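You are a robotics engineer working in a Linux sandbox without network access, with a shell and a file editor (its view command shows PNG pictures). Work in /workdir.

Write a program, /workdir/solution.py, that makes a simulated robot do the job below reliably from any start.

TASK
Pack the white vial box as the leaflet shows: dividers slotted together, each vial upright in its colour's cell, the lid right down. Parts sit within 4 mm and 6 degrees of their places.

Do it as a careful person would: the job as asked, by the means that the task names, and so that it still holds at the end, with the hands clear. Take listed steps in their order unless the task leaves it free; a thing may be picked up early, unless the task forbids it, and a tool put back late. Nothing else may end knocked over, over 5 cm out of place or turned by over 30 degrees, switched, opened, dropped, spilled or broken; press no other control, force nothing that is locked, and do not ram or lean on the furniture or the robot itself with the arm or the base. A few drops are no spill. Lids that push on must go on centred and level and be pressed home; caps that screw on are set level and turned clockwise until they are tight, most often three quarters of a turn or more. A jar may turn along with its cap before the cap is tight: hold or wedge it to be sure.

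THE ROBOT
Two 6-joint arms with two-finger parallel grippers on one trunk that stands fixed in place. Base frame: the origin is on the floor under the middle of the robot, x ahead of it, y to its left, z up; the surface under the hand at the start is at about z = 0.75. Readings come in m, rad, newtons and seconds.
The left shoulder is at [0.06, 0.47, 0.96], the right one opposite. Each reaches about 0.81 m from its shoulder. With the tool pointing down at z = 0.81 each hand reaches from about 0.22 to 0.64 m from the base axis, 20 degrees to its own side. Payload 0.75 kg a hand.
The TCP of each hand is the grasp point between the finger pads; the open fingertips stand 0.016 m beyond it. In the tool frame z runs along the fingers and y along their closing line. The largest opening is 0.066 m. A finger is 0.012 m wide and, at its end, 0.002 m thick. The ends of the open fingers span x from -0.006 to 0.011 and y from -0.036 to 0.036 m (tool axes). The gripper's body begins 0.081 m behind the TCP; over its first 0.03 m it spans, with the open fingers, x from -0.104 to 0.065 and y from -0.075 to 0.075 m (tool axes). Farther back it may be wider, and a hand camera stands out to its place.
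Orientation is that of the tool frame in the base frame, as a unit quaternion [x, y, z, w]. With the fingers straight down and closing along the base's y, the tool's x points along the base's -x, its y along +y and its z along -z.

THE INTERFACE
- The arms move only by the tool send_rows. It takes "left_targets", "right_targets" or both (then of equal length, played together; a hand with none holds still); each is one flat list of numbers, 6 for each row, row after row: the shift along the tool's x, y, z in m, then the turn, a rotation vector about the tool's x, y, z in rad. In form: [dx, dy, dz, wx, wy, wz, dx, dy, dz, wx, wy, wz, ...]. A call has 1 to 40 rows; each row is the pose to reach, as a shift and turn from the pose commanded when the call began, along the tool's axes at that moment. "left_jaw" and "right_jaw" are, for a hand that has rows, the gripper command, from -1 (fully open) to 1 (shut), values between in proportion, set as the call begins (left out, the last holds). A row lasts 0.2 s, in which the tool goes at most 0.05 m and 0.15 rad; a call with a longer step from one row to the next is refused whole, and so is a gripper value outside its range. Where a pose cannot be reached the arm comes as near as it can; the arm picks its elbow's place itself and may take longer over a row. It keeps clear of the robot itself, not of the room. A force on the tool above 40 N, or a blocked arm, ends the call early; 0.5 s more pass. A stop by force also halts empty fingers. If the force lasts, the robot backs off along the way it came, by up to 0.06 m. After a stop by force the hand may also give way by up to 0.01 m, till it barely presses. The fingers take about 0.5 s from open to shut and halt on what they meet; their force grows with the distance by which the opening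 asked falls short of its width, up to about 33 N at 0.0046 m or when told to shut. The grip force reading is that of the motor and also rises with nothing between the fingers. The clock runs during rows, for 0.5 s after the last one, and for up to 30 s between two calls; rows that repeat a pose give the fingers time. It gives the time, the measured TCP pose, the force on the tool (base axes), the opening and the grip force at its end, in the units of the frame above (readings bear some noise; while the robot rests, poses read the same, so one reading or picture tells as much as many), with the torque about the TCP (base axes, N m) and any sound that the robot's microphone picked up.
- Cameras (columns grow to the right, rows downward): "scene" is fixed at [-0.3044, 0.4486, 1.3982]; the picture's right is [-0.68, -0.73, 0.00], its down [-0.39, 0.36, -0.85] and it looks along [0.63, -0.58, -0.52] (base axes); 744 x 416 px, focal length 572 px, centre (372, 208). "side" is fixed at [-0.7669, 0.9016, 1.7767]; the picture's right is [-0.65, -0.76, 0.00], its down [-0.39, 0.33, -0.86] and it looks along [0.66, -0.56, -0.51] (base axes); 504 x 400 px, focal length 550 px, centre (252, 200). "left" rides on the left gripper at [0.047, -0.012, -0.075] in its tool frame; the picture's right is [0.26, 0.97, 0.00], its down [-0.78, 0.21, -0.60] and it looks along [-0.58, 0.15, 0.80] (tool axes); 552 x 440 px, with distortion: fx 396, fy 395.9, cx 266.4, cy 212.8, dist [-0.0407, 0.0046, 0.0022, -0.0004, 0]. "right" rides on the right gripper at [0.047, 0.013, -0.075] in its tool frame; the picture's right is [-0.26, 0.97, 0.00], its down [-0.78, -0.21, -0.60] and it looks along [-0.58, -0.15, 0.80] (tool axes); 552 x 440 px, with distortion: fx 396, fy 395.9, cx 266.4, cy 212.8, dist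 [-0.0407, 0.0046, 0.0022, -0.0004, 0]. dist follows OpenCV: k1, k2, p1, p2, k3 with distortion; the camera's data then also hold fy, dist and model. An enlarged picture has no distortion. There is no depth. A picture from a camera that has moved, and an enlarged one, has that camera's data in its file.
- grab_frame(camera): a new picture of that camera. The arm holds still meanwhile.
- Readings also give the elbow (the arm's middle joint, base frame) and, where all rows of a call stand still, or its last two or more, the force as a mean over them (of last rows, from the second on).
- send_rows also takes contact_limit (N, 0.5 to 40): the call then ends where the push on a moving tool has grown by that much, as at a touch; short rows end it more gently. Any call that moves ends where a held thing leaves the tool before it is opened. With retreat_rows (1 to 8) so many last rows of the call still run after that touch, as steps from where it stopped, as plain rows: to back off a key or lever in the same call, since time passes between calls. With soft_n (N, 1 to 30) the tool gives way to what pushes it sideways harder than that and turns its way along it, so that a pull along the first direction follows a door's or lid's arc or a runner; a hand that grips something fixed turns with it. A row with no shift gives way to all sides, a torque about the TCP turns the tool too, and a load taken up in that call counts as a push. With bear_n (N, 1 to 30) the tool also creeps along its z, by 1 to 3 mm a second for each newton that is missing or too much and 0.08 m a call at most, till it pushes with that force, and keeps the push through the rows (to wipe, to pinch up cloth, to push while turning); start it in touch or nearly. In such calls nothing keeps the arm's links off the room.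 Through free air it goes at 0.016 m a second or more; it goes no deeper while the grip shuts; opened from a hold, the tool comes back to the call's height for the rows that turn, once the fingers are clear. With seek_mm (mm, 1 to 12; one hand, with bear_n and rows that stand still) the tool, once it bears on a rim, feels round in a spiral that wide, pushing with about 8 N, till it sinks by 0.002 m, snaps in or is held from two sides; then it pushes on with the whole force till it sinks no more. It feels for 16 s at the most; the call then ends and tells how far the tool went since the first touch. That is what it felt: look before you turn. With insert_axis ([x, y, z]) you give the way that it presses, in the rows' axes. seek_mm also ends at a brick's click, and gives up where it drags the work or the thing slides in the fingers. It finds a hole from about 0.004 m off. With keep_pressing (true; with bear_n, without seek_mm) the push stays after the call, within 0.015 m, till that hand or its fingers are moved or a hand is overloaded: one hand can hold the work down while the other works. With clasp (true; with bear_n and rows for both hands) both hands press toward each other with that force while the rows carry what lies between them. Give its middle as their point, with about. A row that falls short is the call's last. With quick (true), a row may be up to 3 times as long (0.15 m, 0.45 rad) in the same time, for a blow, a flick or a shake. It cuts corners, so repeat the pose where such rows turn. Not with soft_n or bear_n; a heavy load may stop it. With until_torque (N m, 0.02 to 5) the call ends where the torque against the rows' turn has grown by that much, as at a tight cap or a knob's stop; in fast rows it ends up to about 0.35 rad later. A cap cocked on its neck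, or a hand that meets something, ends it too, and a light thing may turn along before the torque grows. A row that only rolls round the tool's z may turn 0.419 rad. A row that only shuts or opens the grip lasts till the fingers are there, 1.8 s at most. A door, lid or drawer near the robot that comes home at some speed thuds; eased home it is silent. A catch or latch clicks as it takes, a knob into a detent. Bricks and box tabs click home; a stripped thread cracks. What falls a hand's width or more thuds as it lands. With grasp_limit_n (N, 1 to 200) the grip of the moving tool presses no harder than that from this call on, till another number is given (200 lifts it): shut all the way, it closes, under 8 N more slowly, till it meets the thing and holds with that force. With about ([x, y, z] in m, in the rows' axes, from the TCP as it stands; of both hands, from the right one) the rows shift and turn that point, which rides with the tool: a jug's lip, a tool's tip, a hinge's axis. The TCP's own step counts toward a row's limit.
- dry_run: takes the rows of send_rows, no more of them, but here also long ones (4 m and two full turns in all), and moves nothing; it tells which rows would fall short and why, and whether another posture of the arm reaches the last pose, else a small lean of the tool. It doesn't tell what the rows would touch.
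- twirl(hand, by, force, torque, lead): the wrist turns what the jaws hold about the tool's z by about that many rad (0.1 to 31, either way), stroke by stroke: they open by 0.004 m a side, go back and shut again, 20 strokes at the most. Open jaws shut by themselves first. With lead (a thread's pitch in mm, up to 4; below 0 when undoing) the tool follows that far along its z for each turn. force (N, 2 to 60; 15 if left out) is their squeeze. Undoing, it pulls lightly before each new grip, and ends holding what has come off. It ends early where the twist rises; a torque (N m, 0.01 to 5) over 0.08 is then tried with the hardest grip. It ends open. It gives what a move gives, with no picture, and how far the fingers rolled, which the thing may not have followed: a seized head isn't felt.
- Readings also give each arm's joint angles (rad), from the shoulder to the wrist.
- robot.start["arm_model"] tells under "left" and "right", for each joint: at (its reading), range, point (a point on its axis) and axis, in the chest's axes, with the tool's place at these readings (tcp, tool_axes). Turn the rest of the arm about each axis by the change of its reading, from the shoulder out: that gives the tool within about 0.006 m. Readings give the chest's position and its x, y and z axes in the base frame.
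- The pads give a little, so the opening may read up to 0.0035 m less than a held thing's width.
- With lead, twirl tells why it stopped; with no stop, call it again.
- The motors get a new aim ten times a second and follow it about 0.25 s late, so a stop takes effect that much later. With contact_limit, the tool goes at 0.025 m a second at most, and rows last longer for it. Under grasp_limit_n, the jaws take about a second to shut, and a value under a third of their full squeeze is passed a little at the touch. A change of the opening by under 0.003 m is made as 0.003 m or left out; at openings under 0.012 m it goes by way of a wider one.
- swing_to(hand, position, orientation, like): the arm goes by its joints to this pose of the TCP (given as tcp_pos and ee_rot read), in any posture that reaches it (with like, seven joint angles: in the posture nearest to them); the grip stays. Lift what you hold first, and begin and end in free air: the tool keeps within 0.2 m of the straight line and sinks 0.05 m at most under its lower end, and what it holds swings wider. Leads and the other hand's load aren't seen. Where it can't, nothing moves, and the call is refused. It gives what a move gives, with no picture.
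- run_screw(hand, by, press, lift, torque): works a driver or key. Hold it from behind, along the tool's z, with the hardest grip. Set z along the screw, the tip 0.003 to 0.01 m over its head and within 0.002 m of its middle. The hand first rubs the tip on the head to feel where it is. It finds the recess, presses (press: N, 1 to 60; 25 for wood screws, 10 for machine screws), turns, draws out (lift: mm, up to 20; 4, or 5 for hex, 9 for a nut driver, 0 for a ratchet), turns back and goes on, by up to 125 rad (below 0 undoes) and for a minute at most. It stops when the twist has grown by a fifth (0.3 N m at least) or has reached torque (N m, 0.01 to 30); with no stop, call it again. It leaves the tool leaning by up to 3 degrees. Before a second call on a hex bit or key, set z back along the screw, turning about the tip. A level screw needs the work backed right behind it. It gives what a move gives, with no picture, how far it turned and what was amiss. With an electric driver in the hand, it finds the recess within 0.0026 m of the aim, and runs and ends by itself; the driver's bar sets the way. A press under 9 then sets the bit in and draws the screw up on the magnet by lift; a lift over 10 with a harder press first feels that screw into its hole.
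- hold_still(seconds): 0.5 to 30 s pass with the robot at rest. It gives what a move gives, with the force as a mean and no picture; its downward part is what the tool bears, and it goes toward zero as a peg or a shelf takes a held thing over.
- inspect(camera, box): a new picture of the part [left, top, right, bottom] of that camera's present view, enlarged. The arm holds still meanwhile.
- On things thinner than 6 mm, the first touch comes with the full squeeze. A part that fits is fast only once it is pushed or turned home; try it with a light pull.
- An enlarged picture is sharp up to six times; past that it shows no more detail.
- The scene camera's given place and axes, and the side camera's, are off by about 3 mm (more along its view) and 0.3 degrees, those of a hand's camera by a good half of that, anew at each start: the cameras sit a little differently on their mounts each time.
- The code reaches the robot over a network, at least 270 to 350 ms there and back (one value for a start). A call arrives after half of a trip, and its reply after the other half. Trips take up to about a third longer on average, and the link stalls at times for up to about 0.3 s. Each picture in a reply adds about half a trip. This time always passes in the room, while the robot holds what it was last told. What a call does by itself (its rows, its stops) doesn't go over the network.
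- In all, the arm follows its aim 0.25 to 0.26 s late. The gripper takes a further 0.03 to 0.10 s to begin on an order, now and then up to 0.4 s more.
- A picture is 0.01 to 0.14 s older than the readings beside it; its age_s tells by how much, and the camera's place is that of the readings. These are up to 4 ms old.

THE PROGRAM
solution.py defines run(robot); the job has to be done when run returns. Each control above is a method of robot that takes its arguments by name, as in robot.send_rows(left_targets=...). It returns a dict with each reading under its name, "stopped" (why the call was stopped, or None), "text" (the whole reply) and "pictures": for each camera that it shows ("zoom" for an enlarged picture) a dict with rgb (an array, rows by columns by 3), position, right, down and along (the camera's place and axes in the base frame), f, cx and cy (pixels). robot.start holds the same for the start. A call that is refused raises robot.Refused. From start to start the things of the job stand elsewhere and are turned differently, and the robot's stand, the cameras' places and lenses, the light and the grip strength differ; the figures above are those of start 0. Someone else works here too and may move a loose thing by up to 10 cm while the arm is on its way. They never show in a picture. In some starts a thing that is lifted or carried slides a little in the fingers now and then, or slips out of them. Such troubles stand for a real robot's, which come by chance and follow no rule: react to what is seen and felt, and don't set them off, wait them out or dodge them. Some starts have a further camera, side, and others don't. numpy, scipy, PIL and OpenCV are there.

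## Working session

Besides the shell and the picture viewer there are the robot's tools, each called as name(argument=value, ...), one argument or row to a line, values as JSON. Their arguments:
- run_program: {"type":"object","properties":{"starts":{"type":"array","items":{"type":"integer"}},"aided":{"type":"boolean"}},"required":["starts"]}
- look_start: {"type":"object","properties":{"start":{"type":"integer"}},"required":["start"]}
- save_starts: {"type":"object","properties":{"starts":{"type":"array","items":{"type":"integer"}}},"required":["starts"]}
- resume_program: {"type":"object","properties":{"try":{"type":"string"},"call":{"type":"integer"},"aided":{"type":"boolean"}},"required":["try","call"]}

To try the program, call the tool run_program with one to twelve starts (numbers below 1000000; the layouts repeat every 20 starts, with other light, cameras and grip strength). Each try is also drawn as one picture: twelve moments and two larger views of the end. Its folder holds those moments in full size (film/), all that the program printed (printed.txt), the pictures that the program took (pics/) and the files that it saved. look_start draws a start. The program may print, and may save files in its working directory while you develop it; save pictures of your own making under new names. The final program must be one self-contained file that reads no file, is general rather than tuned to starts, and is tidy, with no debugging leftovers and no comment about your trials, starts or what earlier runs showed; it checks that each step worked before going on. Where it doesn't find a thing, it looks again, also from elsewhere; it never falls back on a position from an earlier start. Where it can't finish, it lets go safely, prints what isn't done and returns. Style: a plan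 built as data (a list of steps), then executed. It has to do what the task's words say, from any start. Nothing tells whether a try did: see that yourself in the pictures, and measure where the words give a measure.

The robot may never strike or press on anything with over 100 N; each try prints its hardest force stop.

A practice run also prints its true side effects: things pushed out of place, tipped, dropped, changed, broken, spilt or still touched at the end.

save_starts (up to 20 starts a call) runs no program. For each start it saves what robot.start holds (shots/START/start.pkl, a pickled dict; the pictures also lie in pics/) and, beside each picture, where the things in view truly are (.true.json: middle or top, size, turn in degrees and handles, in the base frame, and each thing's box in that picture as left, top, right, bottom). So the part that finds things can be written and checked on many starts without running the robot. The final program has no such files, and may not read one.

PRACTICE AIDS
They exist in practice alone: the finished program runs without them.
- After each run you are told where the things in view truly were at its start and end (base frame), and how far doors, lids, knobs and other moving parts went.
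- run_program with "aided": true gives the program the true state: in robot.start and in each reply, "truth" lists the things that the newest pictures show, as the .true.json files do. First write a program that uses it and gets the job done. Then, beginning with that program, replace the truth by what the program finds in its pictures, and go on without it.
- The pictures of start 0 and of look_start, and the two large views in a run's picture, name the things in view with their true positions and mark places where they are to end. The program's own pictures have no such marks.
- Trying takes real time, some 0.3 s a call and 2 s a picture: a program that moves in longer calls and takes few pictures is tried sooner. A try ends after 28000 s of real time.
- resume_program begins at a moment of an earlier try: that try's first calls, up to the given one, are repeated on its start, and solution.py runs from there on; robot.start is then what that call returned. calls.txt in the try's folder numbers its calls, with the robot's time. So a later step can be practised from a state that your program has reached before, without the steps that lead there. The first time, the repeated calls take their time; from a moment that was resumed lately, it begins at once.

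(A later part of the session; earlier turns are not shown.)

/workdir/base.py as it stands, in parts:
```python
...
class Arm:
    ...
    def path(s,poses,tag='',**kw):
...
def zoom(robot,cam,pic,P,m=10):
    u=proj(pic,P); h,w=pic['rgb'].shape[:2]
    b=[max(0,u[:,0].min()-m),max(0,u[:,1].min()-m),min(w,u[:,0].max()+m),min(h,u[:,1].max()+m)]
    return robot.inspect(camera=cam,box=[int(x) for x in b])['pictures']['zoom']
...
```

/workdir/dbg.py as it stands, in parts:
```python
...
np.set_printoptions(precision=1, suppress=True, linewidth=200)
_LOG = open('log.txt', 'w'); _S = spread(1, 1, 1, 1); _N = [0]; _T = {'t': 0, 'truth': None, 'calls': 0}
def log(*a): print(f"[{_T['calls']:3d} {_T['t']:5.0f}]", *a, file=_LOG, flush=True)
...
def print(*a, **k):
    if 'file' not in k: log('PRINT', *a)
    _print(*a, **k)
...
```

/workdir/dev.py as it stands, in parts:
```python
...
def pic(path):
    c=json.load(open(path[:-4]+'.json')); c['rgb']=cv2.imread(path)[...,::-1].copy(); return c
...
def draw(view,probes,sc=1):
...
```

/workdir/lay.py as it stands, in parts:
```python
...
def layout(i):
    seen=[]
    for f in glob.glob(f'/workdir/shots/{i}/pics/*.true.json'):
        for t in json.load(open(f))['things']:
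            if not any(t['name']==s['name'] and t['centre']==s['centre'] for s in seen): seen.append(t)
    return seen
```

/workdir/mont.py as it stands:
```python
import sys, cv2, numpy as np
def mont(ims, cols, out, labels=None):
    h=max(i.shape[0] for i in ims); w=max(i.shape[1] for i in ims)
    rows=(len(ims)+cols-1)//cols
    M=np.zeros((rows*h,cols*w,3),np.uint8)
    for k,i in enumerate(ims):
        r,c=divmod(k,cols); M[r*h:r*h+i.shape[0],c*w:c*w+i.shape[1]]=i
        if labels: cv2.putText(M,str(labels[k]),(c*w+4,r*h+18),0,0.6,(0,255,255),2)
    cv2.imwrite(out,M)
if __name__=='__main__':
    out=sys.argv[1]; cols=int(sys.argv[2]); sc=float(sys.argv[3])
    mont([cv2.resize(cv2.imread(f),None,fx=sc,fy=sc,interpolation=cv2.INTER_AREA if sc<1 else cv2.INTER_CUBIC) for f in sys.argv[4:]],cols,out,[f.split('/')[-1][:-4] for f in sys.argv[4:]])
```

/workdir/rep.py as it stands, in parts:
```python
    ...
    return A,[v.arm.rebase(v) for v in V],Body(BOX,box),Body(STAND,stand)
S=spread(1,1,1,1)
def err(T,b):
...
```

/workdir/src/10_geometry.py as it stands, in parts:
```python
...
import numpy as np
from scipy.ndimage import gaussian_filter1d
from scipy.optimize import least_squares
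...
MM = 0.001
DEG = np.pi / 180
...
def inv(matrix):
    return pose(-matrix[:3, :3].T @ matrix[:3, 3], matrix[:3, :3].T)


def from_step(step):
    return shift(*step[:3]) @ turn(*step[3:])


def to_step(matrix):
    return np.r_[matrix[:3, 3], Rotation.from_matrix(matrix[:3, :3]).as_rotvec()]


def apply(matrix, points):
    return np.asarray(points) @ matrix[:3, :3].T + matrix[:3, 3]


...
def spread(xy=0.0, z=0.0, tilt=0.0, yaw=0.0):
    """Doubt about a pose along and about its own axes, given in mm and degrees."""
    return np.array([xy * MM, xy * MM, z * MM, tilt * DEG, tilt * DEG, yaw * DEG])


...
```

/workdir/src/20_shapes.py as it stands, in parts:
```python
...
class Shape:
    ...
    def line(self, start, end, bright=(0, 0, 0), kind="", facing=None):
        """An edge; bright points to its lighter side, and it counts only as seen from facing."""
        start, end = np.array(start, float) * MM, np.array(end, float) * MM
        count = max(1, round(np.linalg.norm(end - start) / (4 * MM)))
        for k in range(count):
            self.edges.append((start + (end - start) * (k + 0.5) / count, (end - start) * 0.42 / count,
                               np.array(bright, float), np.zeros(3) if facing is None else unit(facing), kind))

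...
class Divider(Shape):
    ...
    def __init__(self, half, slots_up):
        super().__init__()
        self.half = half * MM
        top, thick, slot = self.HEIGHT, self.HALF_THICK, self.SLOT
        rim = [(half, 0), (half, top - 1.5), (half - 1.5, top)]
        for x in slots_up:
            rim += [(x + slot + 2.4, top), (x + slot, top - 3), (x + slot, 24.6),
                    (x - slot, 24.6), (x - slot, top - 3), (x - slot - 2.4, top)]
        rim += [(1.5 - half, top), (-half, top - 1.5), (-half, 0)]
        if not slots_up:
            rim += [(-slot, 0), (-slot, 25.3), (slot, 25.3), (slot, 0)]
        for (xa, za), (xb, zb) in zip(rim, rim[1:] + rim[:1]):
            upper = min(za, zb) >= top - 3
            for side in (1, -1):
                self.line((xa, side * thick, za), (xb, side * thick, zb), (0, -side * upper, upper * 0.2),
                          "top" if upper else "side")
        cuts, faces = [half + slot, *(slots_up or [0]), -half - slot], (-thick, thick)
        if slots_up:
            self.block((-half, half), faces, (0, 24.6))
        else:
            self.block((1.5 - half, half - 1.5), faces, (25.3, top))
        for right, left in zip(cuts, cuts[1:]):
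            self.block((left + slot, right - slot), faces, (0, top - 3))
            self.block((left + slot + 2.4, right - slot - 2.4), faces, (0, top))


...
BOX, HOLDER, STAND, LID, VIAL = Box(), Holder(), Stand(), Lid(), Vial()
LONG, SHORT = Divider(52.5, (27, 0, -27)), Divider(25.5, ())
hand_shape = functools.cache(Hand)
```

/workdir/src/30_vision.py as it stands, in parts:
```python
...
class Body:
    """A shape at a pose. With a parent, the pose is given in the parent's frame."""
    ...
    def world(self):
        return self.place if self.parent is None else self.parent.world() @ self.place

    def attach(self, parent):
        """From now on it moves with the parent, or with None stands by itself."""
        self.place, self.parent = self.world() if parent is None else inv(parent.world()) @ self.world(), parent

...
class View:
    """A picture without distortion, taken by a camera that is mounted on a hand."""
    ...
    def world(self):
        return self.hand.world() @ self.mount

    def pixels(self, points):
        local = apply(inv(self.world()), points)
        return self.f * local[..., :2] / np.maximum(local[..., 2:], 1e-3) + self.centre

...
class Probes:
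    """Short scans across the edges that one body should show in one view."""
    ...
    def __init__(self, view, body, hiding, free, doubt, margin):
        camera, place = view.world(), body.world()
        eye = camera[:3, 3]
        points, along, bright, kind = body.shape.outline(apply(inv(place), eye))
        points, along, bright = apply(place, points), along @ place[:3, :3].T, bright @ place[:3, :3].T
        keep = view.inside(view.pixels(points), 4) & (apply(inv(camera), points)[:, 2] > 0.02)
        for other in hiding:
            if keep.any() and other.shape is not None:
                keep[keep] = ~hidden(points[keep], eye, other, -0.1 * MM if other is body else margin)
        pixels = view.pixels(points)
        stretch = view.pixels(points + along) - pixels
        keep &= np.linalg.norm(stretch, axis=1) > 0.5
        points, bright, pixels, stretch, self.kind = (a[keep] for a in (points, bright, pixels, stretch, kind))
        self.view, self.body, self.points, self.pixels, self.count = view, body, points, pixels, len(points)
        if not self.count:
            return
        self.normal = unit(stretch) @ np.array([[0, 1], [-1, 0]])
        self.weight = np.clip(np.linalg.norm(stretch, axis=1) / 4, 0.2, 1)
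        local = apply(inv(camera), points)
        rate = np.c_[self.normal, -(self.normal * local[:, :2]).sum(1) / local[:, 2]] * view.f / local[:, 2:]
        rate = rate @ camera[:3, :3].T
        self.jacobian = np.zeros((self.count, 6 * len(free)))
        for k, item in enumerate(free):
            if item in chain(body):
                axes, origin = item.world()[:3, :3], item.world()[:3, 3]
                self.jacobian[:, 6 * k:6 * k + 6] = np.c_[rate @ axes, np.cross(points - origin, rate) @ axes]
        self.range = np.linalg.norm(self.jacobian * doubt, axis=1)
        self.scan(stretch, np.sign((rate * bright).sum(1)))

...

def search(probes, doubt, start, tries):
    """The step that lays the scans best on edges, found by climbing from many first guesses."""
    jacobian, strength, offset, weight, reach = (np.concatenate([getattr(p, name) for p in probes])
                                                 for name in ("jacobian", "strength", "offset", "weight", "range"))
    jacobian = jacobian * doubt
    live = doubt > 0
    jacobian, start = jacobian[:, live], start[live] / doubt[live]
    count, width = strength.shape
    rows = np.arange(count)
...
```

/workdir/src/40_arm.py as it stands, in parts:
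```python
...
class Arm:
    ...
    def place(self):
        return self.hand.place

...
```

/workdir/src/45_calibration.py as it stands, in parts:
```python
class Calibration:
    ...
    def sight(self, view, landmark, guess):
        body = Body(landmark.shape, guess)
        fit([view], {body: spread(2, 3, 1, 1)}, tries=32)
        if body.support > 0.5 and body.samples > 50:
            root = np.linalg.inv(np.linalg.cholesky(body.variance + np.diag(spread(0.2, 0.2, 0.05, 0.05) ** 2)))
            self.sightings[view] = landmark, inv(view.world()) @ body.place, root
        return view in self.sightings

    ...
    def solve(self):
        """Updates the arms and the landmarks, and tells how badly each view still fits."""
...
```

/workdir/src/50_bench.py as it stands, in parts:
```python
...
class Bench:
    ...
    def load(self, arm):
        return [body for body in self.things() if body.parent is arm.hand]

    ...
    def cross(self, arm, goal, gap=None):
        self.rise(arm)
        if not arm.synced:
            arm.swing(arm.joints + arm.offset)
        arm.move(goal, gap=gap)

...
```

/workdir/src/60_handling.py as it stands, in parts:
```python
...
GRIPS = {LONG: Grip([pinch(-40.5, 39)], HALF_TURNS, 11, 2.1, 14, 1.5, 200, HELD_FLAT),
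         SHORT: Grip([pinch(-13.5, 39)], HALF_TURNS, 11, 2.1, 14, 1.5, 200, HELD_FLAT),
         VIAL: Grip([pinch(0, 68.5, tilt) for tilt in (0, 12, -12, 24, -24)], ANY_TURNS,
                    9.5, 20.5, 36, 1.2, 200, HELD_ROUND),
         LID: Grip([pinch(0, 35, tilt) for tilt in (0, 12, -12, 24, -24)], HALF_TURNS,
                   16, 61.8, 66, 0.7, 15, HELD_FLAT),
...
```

View /workdir/v/a.png

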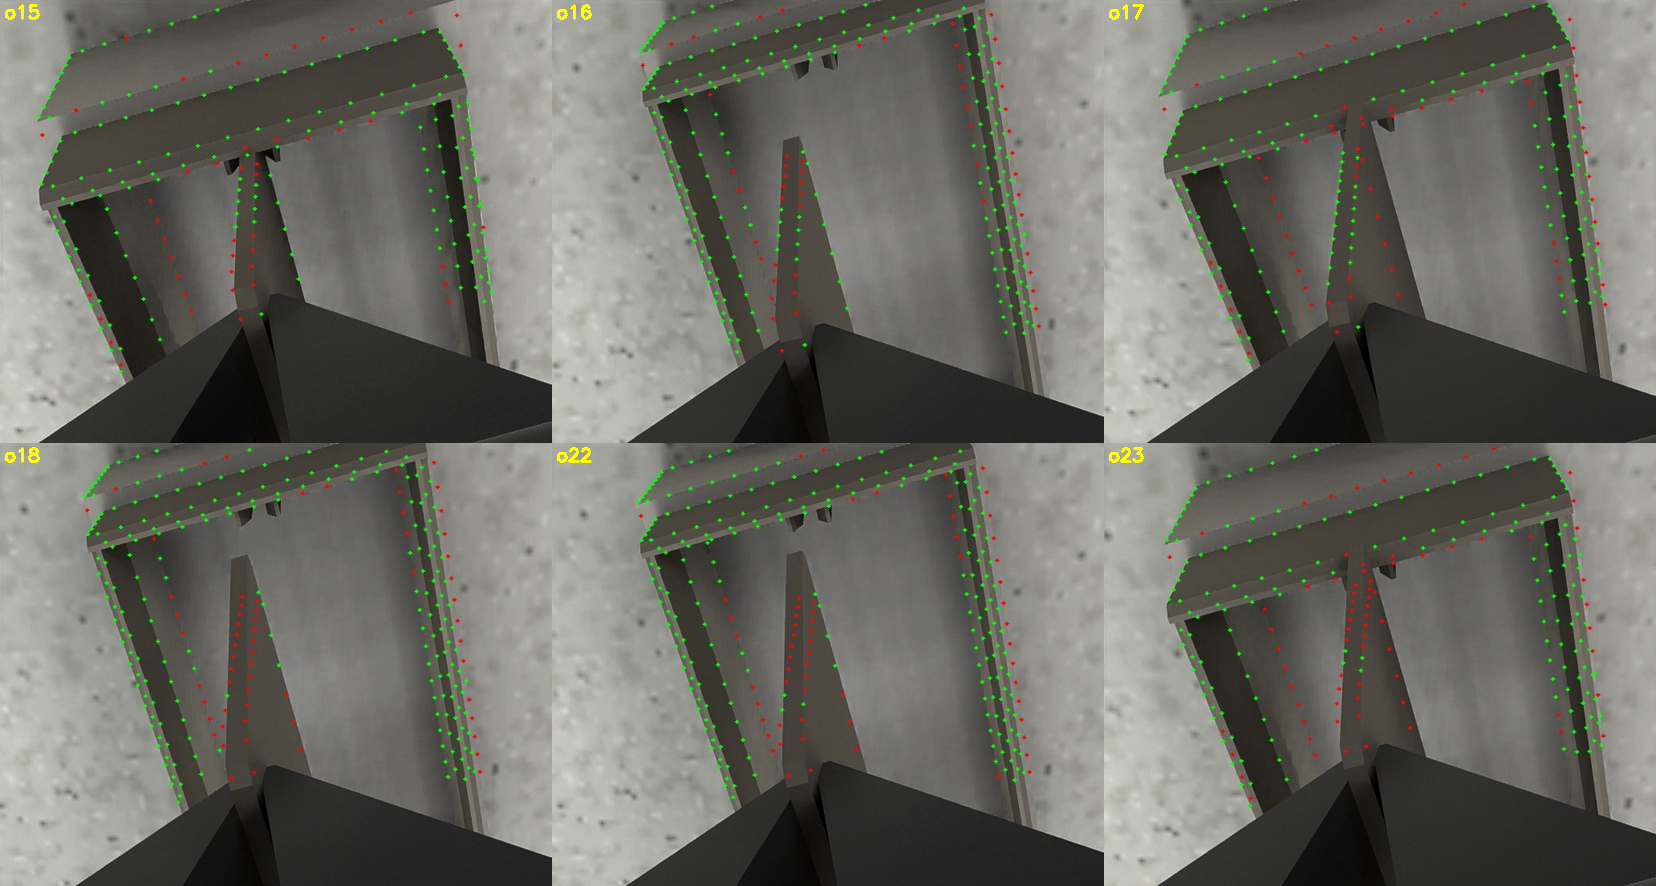

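```bash
cd /workdir && cat > ob.py <<'EOF'
# loader for the observations that dbg.py saved
from dev import *
import pickle
SH={'box':BOX,'holder':HOLDER,'stand':STAND,'lid':LID,'vial':VIAL,'long':LONG,'short':SHORT}
S=spread(1,1,1,1)
def obs(run):
    d=f'/workdir/runs/{run}'; js=[(f,json.load(open(f))) for f in sorted(glob.glob(d+'/pics/*zoom.json'))]; k=0; out={}
    for f in sorted(glob.glob(d+'/o*.pkl'),key=lambda f:int(os.path.basename(f)[1:-4])):
        o=pickle.load(open(f,'rb'))
        for j in range(k,len(js)):
            c=js[j][1]
            if abs(c['f']-o['f'])<1e-6 and abs(c['cx']-.5-o['centre'][0])<1e-6 and abs(c['cy']-.5-o['centre'][1])<1e-6: o['file']=js[j][0][:-5]+'.png'; k=j+1; out[os.path.basename(f)[:-4]]=o; break
    return out
def scene(o):
    hand=Body(hand_shape(round(o['gap'],4)),o['hand']); view=View(pic(o['file']),hand,o['mount']); B=[]; first={}
    for n,w,c,par,d in o['state']:
        b=Body(SH[n],w,colour=c); b.name=n; b.par=par; B.append(b); first.setdefault(n,b)
    for b in B:
        if b.par=='hand': b.attach(hand)
        elif b.par: b.attach(first[b.par])
    return view,B
EOF
python3 - <<'EOF'
p='/workdir/src/20_shapes.py'; s=open(p).read()
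s=s.replace('''        cuts, faces = [half''','''        for end, (x, z) in itertools.product((1, -1), ((half, 0), (half, 0), (half, top - 1.5), (half - 1.5, top))):
            for y in (-0.6, 0, 0.6):
                self.line((end * x, y - 0.4, z), (end * x, y + 0.4, z), kind="corner", facing=(end, 0, 0.2))
        cuts, faces = [half''')
open(p,'w').write(s)
p='/workdir/src/30_vision.py'; s=open(p).read()
s=s.replace('''        self.range = np.linalg.norm(self.jacobian * doubt, axis=1)
''','''        self.jacobian = self.jacobian @ doubt
        self.range = np.linalg.norm(self.jacobian, axis=1)
''')
old=s[s.index('def search('):]
new='''def search(probes, start, tries):
    """The step, in units of doubt, that lays the scans best on edges, found by climbing from many first guesses."""
    jacobian, strength, offset, weight, reach = (np.concatenate([getattr(p, name) for p in probes])
                                                 for name in ("jacobian", "strength", "offset", "weight", "range"))
    count, width = strength.shape
    rows = np.arange(count)
    steps = np.random.default_rng(0).normal(size=(tries, len(start))) * np.linspace(0, 1.3, tries)[:, None]
    widest = float(np.clip(np.median(reach) * 0.5, 1.5, 8)) if tries > 1 else 1.5
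    outer = (jacobian[:, :, None] * jacobian[:, None, :]).reshape(count, -1)
    for blur in np.geomspace(widest, 0.9, 5):
        mass = gaussian_filter1d(strength, blur, axis=1, mode="constant") * blur * 2.5066
        target = gaussian_filter1d(strength * offset, blur, axis=1, mode="constant") * blur * 2.5066 / (mass + 1e-9)
        for _ in range(4):
            at = np.clip(np.rint(steps @ jacobian.T).astype(int) + width // 2, 0, width - 1)
            pull = weight * np.minimum(mass[rows, at], 1) / (blur ** 2 * 4)
            normal = (pull @ outer).reshape(len(steps), len(start), -1) + np.eye(len(start))
            steps = np.linalg.solve(normal, ((pull * target[rows, at]) @ jacobian - start)[..., None])[..., 0]
    at = np.clip(np.rint(steps @ jacobian.T).astype(int) + width // 2, 0, width - 1)
    hits = np.minimum(mass[rows, at], 1)
    best = np.argmax(hits @ weight - 0.5 * ((steps + start) ** 2).sum(1))
    for probe, own in zip(probes, np.split(hits[best], np.cumsum([probe.count for probe in probes]))):
        probe.hits = own
    return steps[best], np.linalg.inv(normal[best])


def fit(views, doubts, seen=(), hiding=(), tries=48):
    """Moves each body within its doubt so that its edges, and those of the seen bodies, meet the pictures'.

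    A doubt is a matrix whose columns are the likely steps along and about the body's own axes."""
    free, seen = list(doubts), list(dict.fromkeys([*doubts, *seen]))
    doubt = block_diag(*doubts.values())
    doubt = doubt[:, doubt.any(0)]
    probes, gone = [], np.zeros(doubt.shape[1])
    for attempts, margin in ((tries, 1.5 * MM), (max(tries // 3, 1), 1.0 * MM), (1, 0.7 * MM)):
        probes = [Probes(view, body, dict.fromkeys([view.hand, *seen, *hiding]), free, doubt, margin)
                  for view in views for body in seen]
        probes = [probe for probe in probes if probe.count]
        if not probes:
            break
        step, variance = search(probes, gone, attempts)
        gone = gone + step
        for body, own in zip(free, np.split(doubt, len(free))):
            body.place, body.variance = body.place @ from_step(own @ step), own @ variance @ own.T
    for body in seen:
        own = [probe for probe in probes if probe.body is body]
        body.samples = sum(probe.weight.sum() for probe in own)
        body.support = sum(probe.hits @ probe.weight for probe in own) / max(body.samples, 1e-9)
    return probes
'''
s=s.replace(old,new); open(p,'w').write(s)
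p='/workdir/src/10_geometry.py'; s=open(p).read()
s=s.replace("from scipy.ndimage","from scipy.linalg import block_diag\nfrom scipy.ndimage")
s=s.replace('''    return np.array([xy * MM, xy * MM, z * MM, tilt * DEG, tilt * DEG, yaw * DEG])
''','''    return np.diag(np.r_[np.broadcast_to(xy, 2) * MM, z * MM, np.broadcast_to(tilt, 2) * DEG, yaw * DEG])


def pivoted(doubt, point):
    """The same doubt with its turns about a point, not about the origin."""
    return np.vstack([doubt[:3] + np.cross(point, doubt[3:].T).T, doubt[3:]])
''')
open(p,'w').write(s)
p='/workdir/src/45_calibration.py'; s=open(p).read()
s=s.replace("np.diag(spread(0.2, 0.2, 0.05, 0.05) ** 2)","spread(0.2, 0.2, 0.05, 0.05) ** 2"); open(p,'w').write(s)
EOF
sed -i 's/^S=spread(1,1,1,1)/S=np.diag(spread(1,1,1,1))/' ob.py rep.py; sed -i 's/_S = spread(1, 1, 1, 1)/_S = np.diag(spread(1, 1, 1, 1))/' dbg.py
cat > t6.py <<'EOF'
from ob import *
np.set_printoptions(precision=1)
run=sys.argv[1]; O=obs(run); ims=[]; ref=None
for k,o in O.items():
    view,B=scene(o); held=[b for b in B if b.par=='hand' and b.name in('long','short')]
    if not held: continue
    c=held[0]; tool=GRIPS[c.shape].tools[0]; pad=apply(tool,(3.4*MM,0,10*MM))
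    old=c.place.copy()
    if ref is None: ref=old.copy()
    c.place=ref.copy()
    pr=fit([view],{c:pivoted(spread((1,.25),1,(.5,3),.4),pad)},tries=100)
    corner=(-c.shape.half,0,0)
    print(k,'pitch',round(to_step(inv(ref)@c.place)[4]/DEG,1),'pad',(apply(inv(ref)@c.place,pad)-pad)/MM,'corner',(apply(inv(ref)@c.place,corner)-corner)/MM,f'sup {c.support:.2f} n {c.samples:.0f}','| old corner',(apply(inv(ref)@old,corner)-corner)/MM)
    im=draw(view,pr); u=view.pixels(apply(c.world(),corner)).astype(int); x0=np.clip(u[0]-90,0,372); ims.append(cv2.putText(im[:, x0:x0+180].copy(),k,(2,14),0,.5,(0,255,255)))
ims=ims[-20:]; ims+=[0*ims[0]]*(-len(ims)%10)
cv2.imwrite('v/a.png',np.vstack([np.hstack(ims[i:i+10]) for i in range(0,len(ims),10)]))
EOF
python3 t6.py 030_start22
```

```text
o02 pitch 0.1 pad [1.2 0.1 0.2] corner [1.1 0.3 0.2] sup 0.15 n 42 | old corner [ 0. -0.  0.]
o03 pitch -1.5 pad [0.7 0.1 0. ] corner [ 1.9  0.1 -0.3] sup 0.23 n 40 | old corner [ 1.3 -2.1  1.7]
o04 pitch 0.2 pad [1.4 0.1 0.3] corner [1.2 0.2 0.3] sup 0.15 n 43 | old corner [ 0.9 -0.9  0.2]
o05 pitch 0.0 pad [1.3 0.1 0.3] corner [1.3 0.2 0.3] sup 0.25 n 42 | old corner [ 1.1 -1.7  1. ]
o06 pitch -0.0 pad [1.2 0.2 0.2] corner [1.3 0.2 0.2] sup 0.16 n 43 | old corner [ 1.  -0.9  0.9]
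o07 pitch -0.5 pad [1.4 0.1 0.3] corner [1.8 0.1 0.2] sup 0.27 n 41 | old corner [ 1.1 -2.   1.1]
o08 pitch 0.2 pad [1.6 0.1 0.5] corner [1.5 0.1 0.6] sup 0.14 n 43 | old corner [ 1.1 -0.7  0.3]
o09 pitch -1.4 pad [0.7 0.1 0. ] corner [ 1.8  0.1 -0.3] sup 0.22 n 41 | old corner [ 1.9 -2.6  3. ]
o10 pitch 3.5 pad [1.7 0.1 0.5] corner [-1.  -0.   1.3] sup 0.24 n 42 | old corner [ 1.2 -0.7  0.1]
o11 pitch 2.3 pad [0.8 0.1 0.1] corner [-1.   0.1  0.6] sup 0.27 n 42 | old corner [-0.2 -1.9  0.8]
o12 pitch 3.6 pad [1.7 0.1 0.4] corner [-1.1 -0.   1.3] sup 0.26 n 42 | old corner [ 2.2 -0.3  0.3]
o13 pitch 1.9 pad [ 0.5  0.1 -0.1] corner [-0.9  0.1  0.3] sup 0.22 n 42 | old corner [-0.4 -1.9  0.9]
o14 pitch 3.6 pad [1.7 0.1 0.5] corner [-1.  -0.1  1.4] sup 0.24 n 42 | old corner [ 2.6 -0.3  0.7]
o15 pitch 1.8 pad [ 0.2  0.2 -0.3] corner [-1.1  0.3  0.1] sup 0.27 n 44 | old corner [-0.1 -1.9  0.8]
o16 pitch 3.7 pad [1.6 0.1 0.4] corner [-1.2 -0.   1.3] sup 0.23 n 43 | old corner [ 1.2 -0.6  0.1]
o17 pitch -0.7 pad [1.4 0.1 0.2] corner [1.9 0.2 0.1] sup 0.21 n 41 | old corner [-1.  -1.   0.7]
o18 pitch 3.8 pad [-2.1 -0.6  0.2] corner [-5.  -1.3  1.1] sup 0.50 n 46 | old corner [ 1.2 -0.8  0.1]
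o19 pitch 2.4 pad [1.6 0.1 0.5] corner [-0.3  0.3  1.1] sup 0.26 n 42 | old corner [-0.5 -1.  -0.8]
o20 pitch 3.0 pad [0.8 0.  0.3] corner [-1.5 -0.1  0.9] sup 0.08 n 44 | old corner [ 0.9 -1.1  0.4]
o21 pitch 2.3 pad [1.5 0.1 0.3] corner [-0.3  0.1  0.9] sup 0.29 n 42 | old corner [-0.4 -0.9 -0.8]
o22 pitch 3.9 pad [1.2 0.1 0.2] corner [-1.8 -0.2  1.2] sup 0.18 n 44 | old corner [ 0.9 -1.1  0.3]
o23 pitch 1.4 pad [1.2 0.  0.3] corner [ 0.2 -0.2  0.6] sup 0.23 n 42 | old corner [-0.2 -0.9 -0.7]
o24 pitch 4.4 pad [1.6 0.  0.5] corner [-1.8 -0.2  1.6] sup 0.21 n 43 | old corner [ 0.8 -0.8 -0. ]
o25 pitch -0.1 pad [ 0.6  0.2 -0.2] corner [ 0.7  0.5 -0.2] sup 0.18 n 42 | old corner [-0.6 -0.6 -0.7]
```

View /workdir/v/a.png

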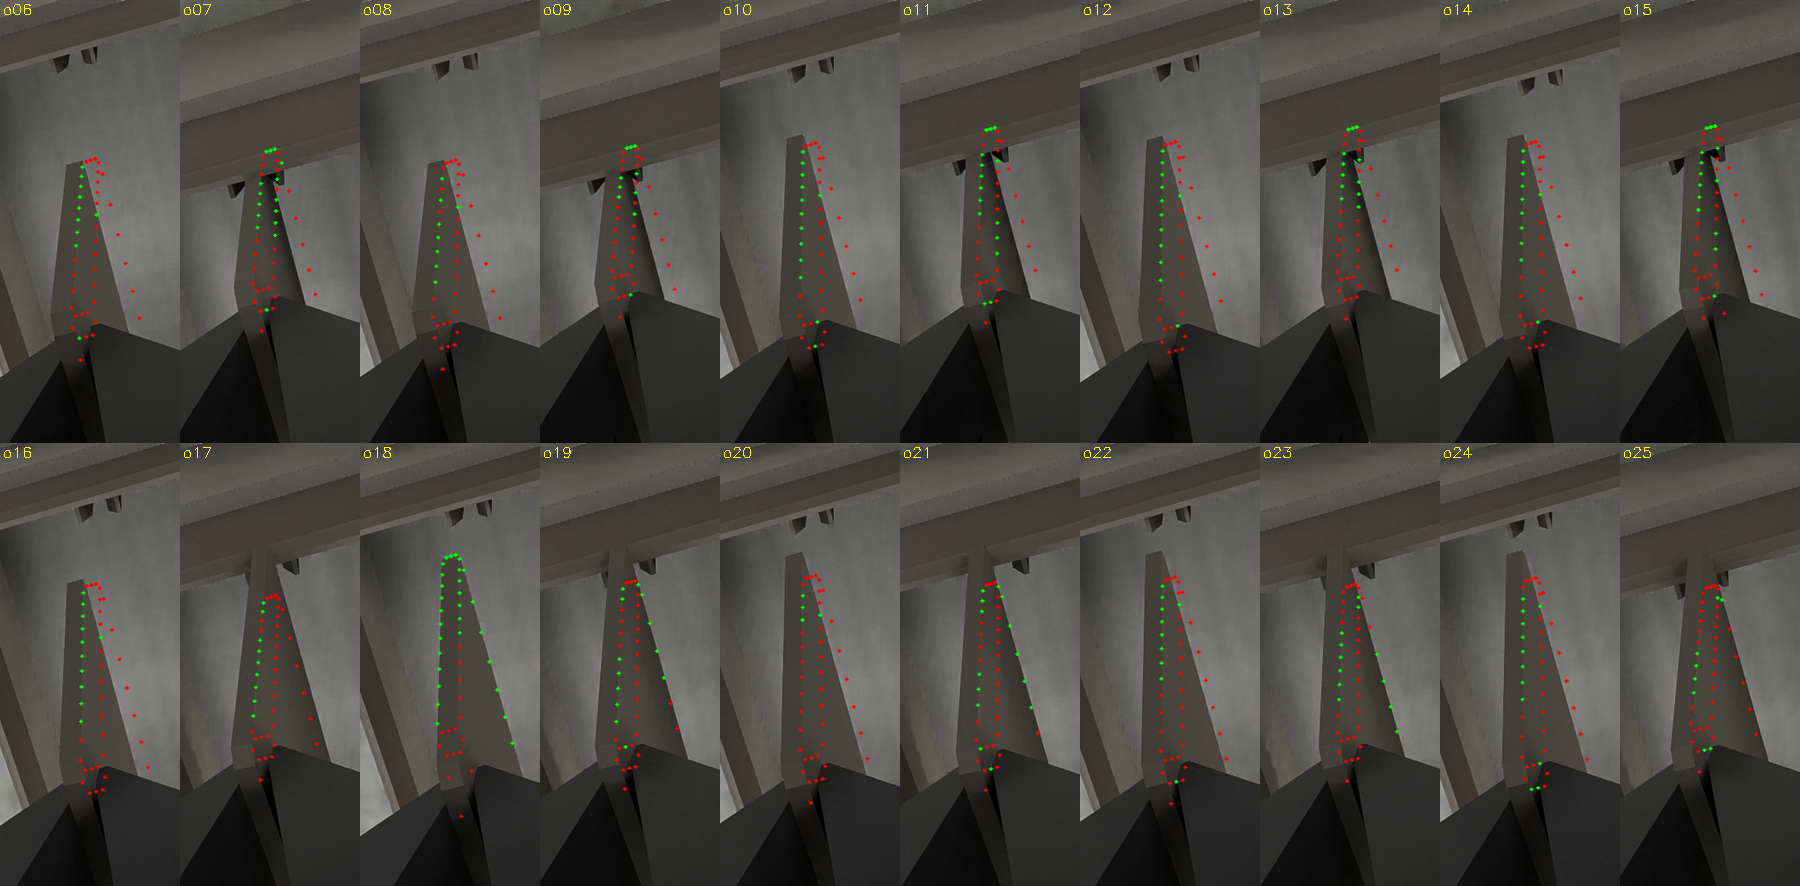

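```bash
cd /workdir && sed -i 's/if ref is None: ref=old.copy()/ref=inv(tool)/; s/,.| old corner.,(apply(inv(ref)@old,corner)-corner)\/MM)/)/' t6.py && python3 t6.py 030_start22
```

```text
o02 pitch -0.9 pad [ 0.7 -0.1  0.3] corner [ 1.4 -0.3  0.1] sup 0.72 n 42
o03 pitch -0.5 pad [ 0.7 -0.1  0.2] corner [ 1.1 -0.3  0.1] sup 0.55 n 42
o04 pitch -0.8 pad [ 0.7 -0.1  0.3] corner [ 1.4 -0.3  0.1] sup 0.71 n 42
o05 pitch -1.1 pad [ 0.7 -0.1  0.3] corner [ 1.6 -0.3  0.1] sup 0.54 n 41
o06 pitch -0.8 pad [ 0.7 -0.1  0.3] corner [ 1.4 -0.3  0.1] sup 0.74 n 42
o07 pitch -0.5 pad [ 0.7 -0.1  0.3] corner [ 1.1 -0.3  0.1] sup 0.50 n 42
o08 pitch -0.8 pad [ 0.7 -0.1  0.3] corner [ 1.3 -0.3  0.1] sup 0.69 n 42
o09 pitch -0.5 pad [ 0.7 -0.1  0.2] corner [ 1.  -0.3  0.1] sup 0.50 n 42
o10 pitch 3.4 pad [ 0.7 -0.   0.2] corner [-2.  -0.3  1. ] sup 0.76 n 42
o11 pitch 3.5 pad [ 0.6 -0.   0.2] corner [-2.1 -0.3  1. ] sup 0.53 n 41
o12 pitch 3.4 pad [ 0.7 -0.   0.2] corner [-2.  -0.3  1. ] sup 0.79 n 42
o13 pitch 2.1 pad [ 0.8 -0.1  0.5] corner [-0.9 -0.4  0.9] sup 0.47 n 41
o14 pitch 3.4 pad [ 0.7 -0.   0.2] corner [-2.  -0.3  1. ] sup 0.76 n 42
o15 pitch 3.6 pad [ 0.6 -0.   0.2] corner [-2.1 -0.3  1. ] sup 0.59 n 41
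o16 pitch 3.4 pad [ 0.7 -0.   0.2] corner [-2.  -0.3  1. ] sup 0.76 n 42
o17 pitch -0.1 pad [ 0.3  0.1 -0. ] corner [ 0.4  0.1 -0. ] sup 0.43 n 43
o18 pitch 7.1 pad [ 0.6 -0.   0. ] corner [-4.9  0.3  1.9] sup 0.67 n 43
o19 pitch 2.1 pad [ 1.1 -0.2  1. ] corner [-0.5 -0.2  1.5] sup 0.48 n 41
o20 pitch 7.5 pad [ 0.6 -0.   0. ] corner [-5.1  0.3  2. ] sup 0.67 n 44
o21 pitch 3.0 pad [ 1.  -0.2  0.9] corner [-1.3 -0.2  1.6] sup 0.50 n 41
o22 pitch 7.7 pad [ 0.6 -0.   0. ] corner [-5.3  0.3  2. ] sup 0.70 n 44
o23 pitch 4.1 pad [ 0.9 -0.2  0.7] corner [-2.2 -0.2  1.7] sup 0.51 n 41
o24 pitch 7.7 pad [ 0.6 -0.   0.1] corner [-5.3  0.3  2.1] sup 0.69 n 44
o25 pitch 0.8 pad [ 0.3  0.  -0. ] corner [-0.3  0.   0.2] sup 0.41 n 43
```

View /workdir/v/a.png

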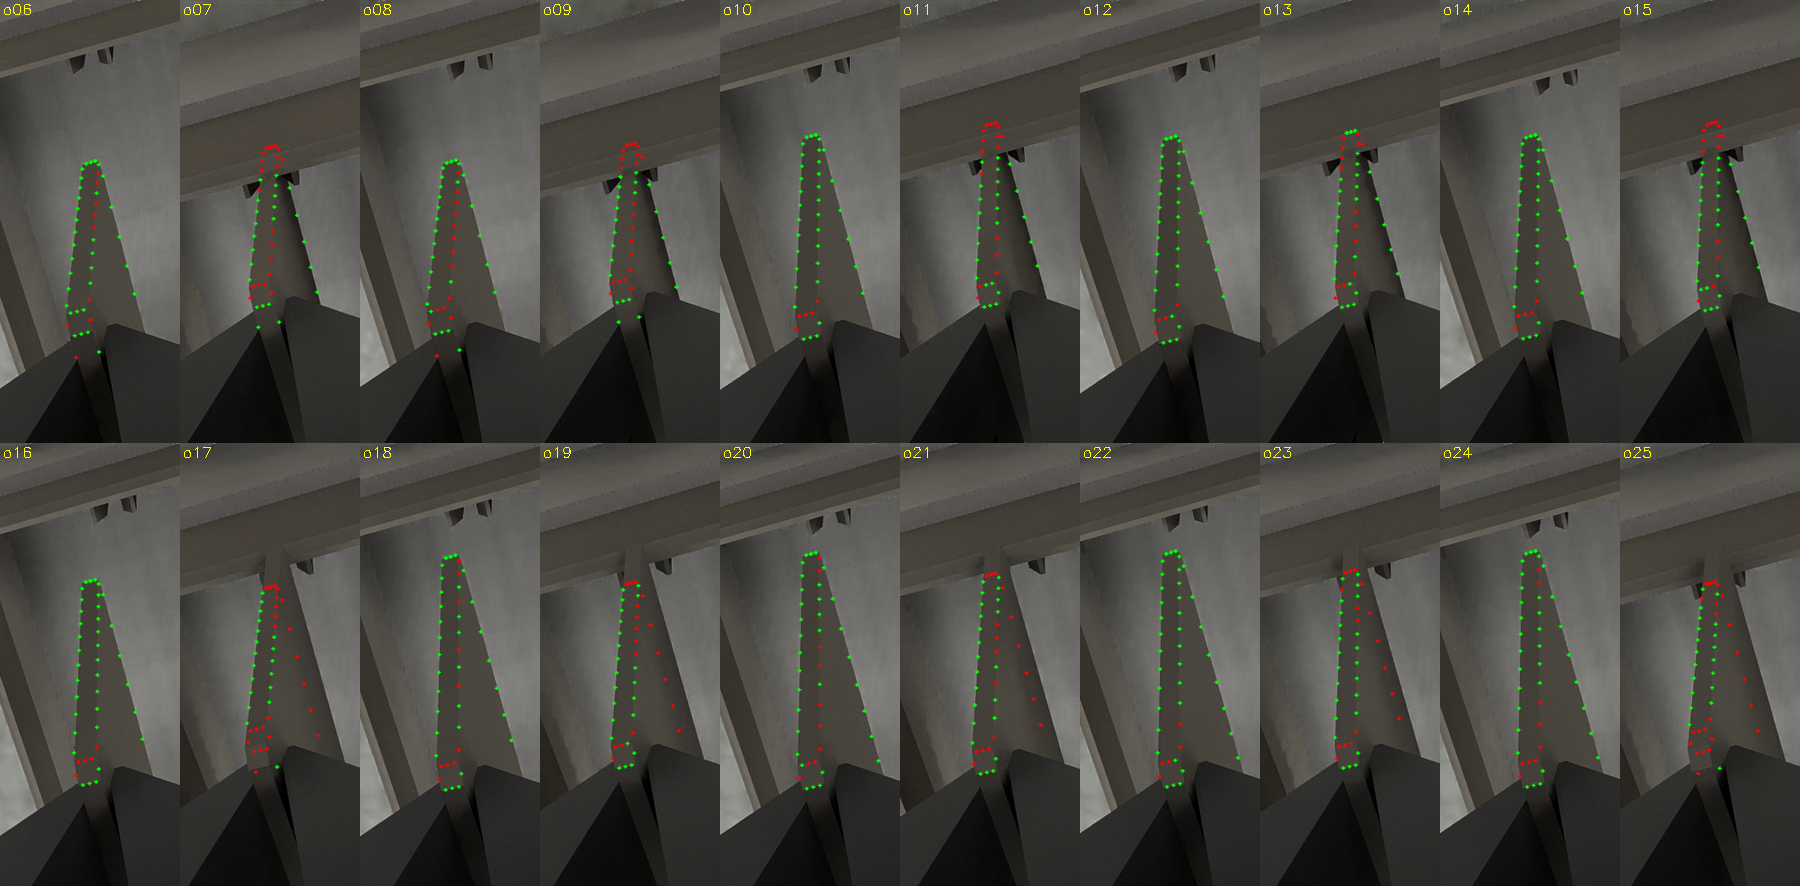

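```bash
cd /workdir
ls runs/016_start19/pics/*zoom.png | head -20; python3 mont.py v/a.png 3 1 $(ls runs/016_start19/pics/*zoom.png | sed -n '2,7p'); python3 - <<'EOF'
import pickle
s=pickle.load(open('/workdir/shots/19/start.pkl','rb'))
print(s['arm_model']['right']['range'])
EOF
cat lay.py | head -30; python3 - <<'EOF'
import sys; sys.path.insert(0,'/workdir')
from lay import layout
for t in layout(19): print(t['name'],t['centre'],t['yaw'],t.get('tilt'))
EOF
```

```text
runs/016_start19/pics/002_zoom.png
runs/016_start19/pics/004_zoom.png
runs/016_start19/pics/007_zoom.png
runs/016_start19/pics/009_zoom.png
runs/016_start19/pics/012_zoom.png
runs/016_start19/pics/014_zoom.png
runs/016_start19/pics/017_zoom.png
runs/016_start19/pics/019_zoom.png
runs/016_start19/pics/021_zoom.png
runs/016_start19/pics/024_zoom.png
runs/016_start19/pics/026_zoom.png
runs/016_start19/pics/028_zoom.png
runs/016_start19/pics/031_zoom.png
runs/016_start19/pics/033_zoom.png
runs/016_start19/pics/036_zoom.png
runs/016_start19/pics/038_zoom.png
[[-3.05433, 3.05433], [-1.81514, 1.22173], [0.0, 0.0], [0.03491, 3.10669], [-3.05433, 3.05433], [-1.8326, 2.19911], [-3.05433, 3.05433]]
import json,glob,numpy as np
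def layout(i):
    seen=[]
    for f in glob.glob(f'/workdir/shots/{i}/pics/*.true.json'):
        for t in json.load(open(f))['things']:
            if not any(t['name']==s['name'] and t['centre']==s['centre'] for s in seen): seen.append(t)
    return seen
white vial box [0.375, -0.097, 0.778] -80.0 0
long card divider [0.308, -0.313, 0.78] -95.0 0
short card divider [0.247, -0.261, 0.78] -95.0 0
short card divider [0.241, -0.327, 0.78] -95.0 0
short card divider [0.235, -0.392, 0.78] -95.0 0
white box lid [0.426, -0.298, 0.78] 97.0 8
red sealed vial [0.372, 0.165, 0.793] -90.0 0
red sealed vial [0.308, 0.115, 0.793] -90.0 0
yellow sealed vial [0.308, 0.215, 0.793] -90.0 0
yellow sealed vial [0.372, 0.065, 0.793] -90.0 0
green sealed vial [0.301, -0.094, 0.761] 98.0 90
green sealed vial [0.345, 0.252, 0.789] -84.0 0
blue sealed vial [0.372, 0.115, 0.793] -90.0 0
blue sealed vial [0.308, 0.165, 0.793] -90.0 0
vial stand [0.34, 0.14, 0.761] -90.0 0
headspace cap [0.555, -0.31, 0.821] -90.0 0
```

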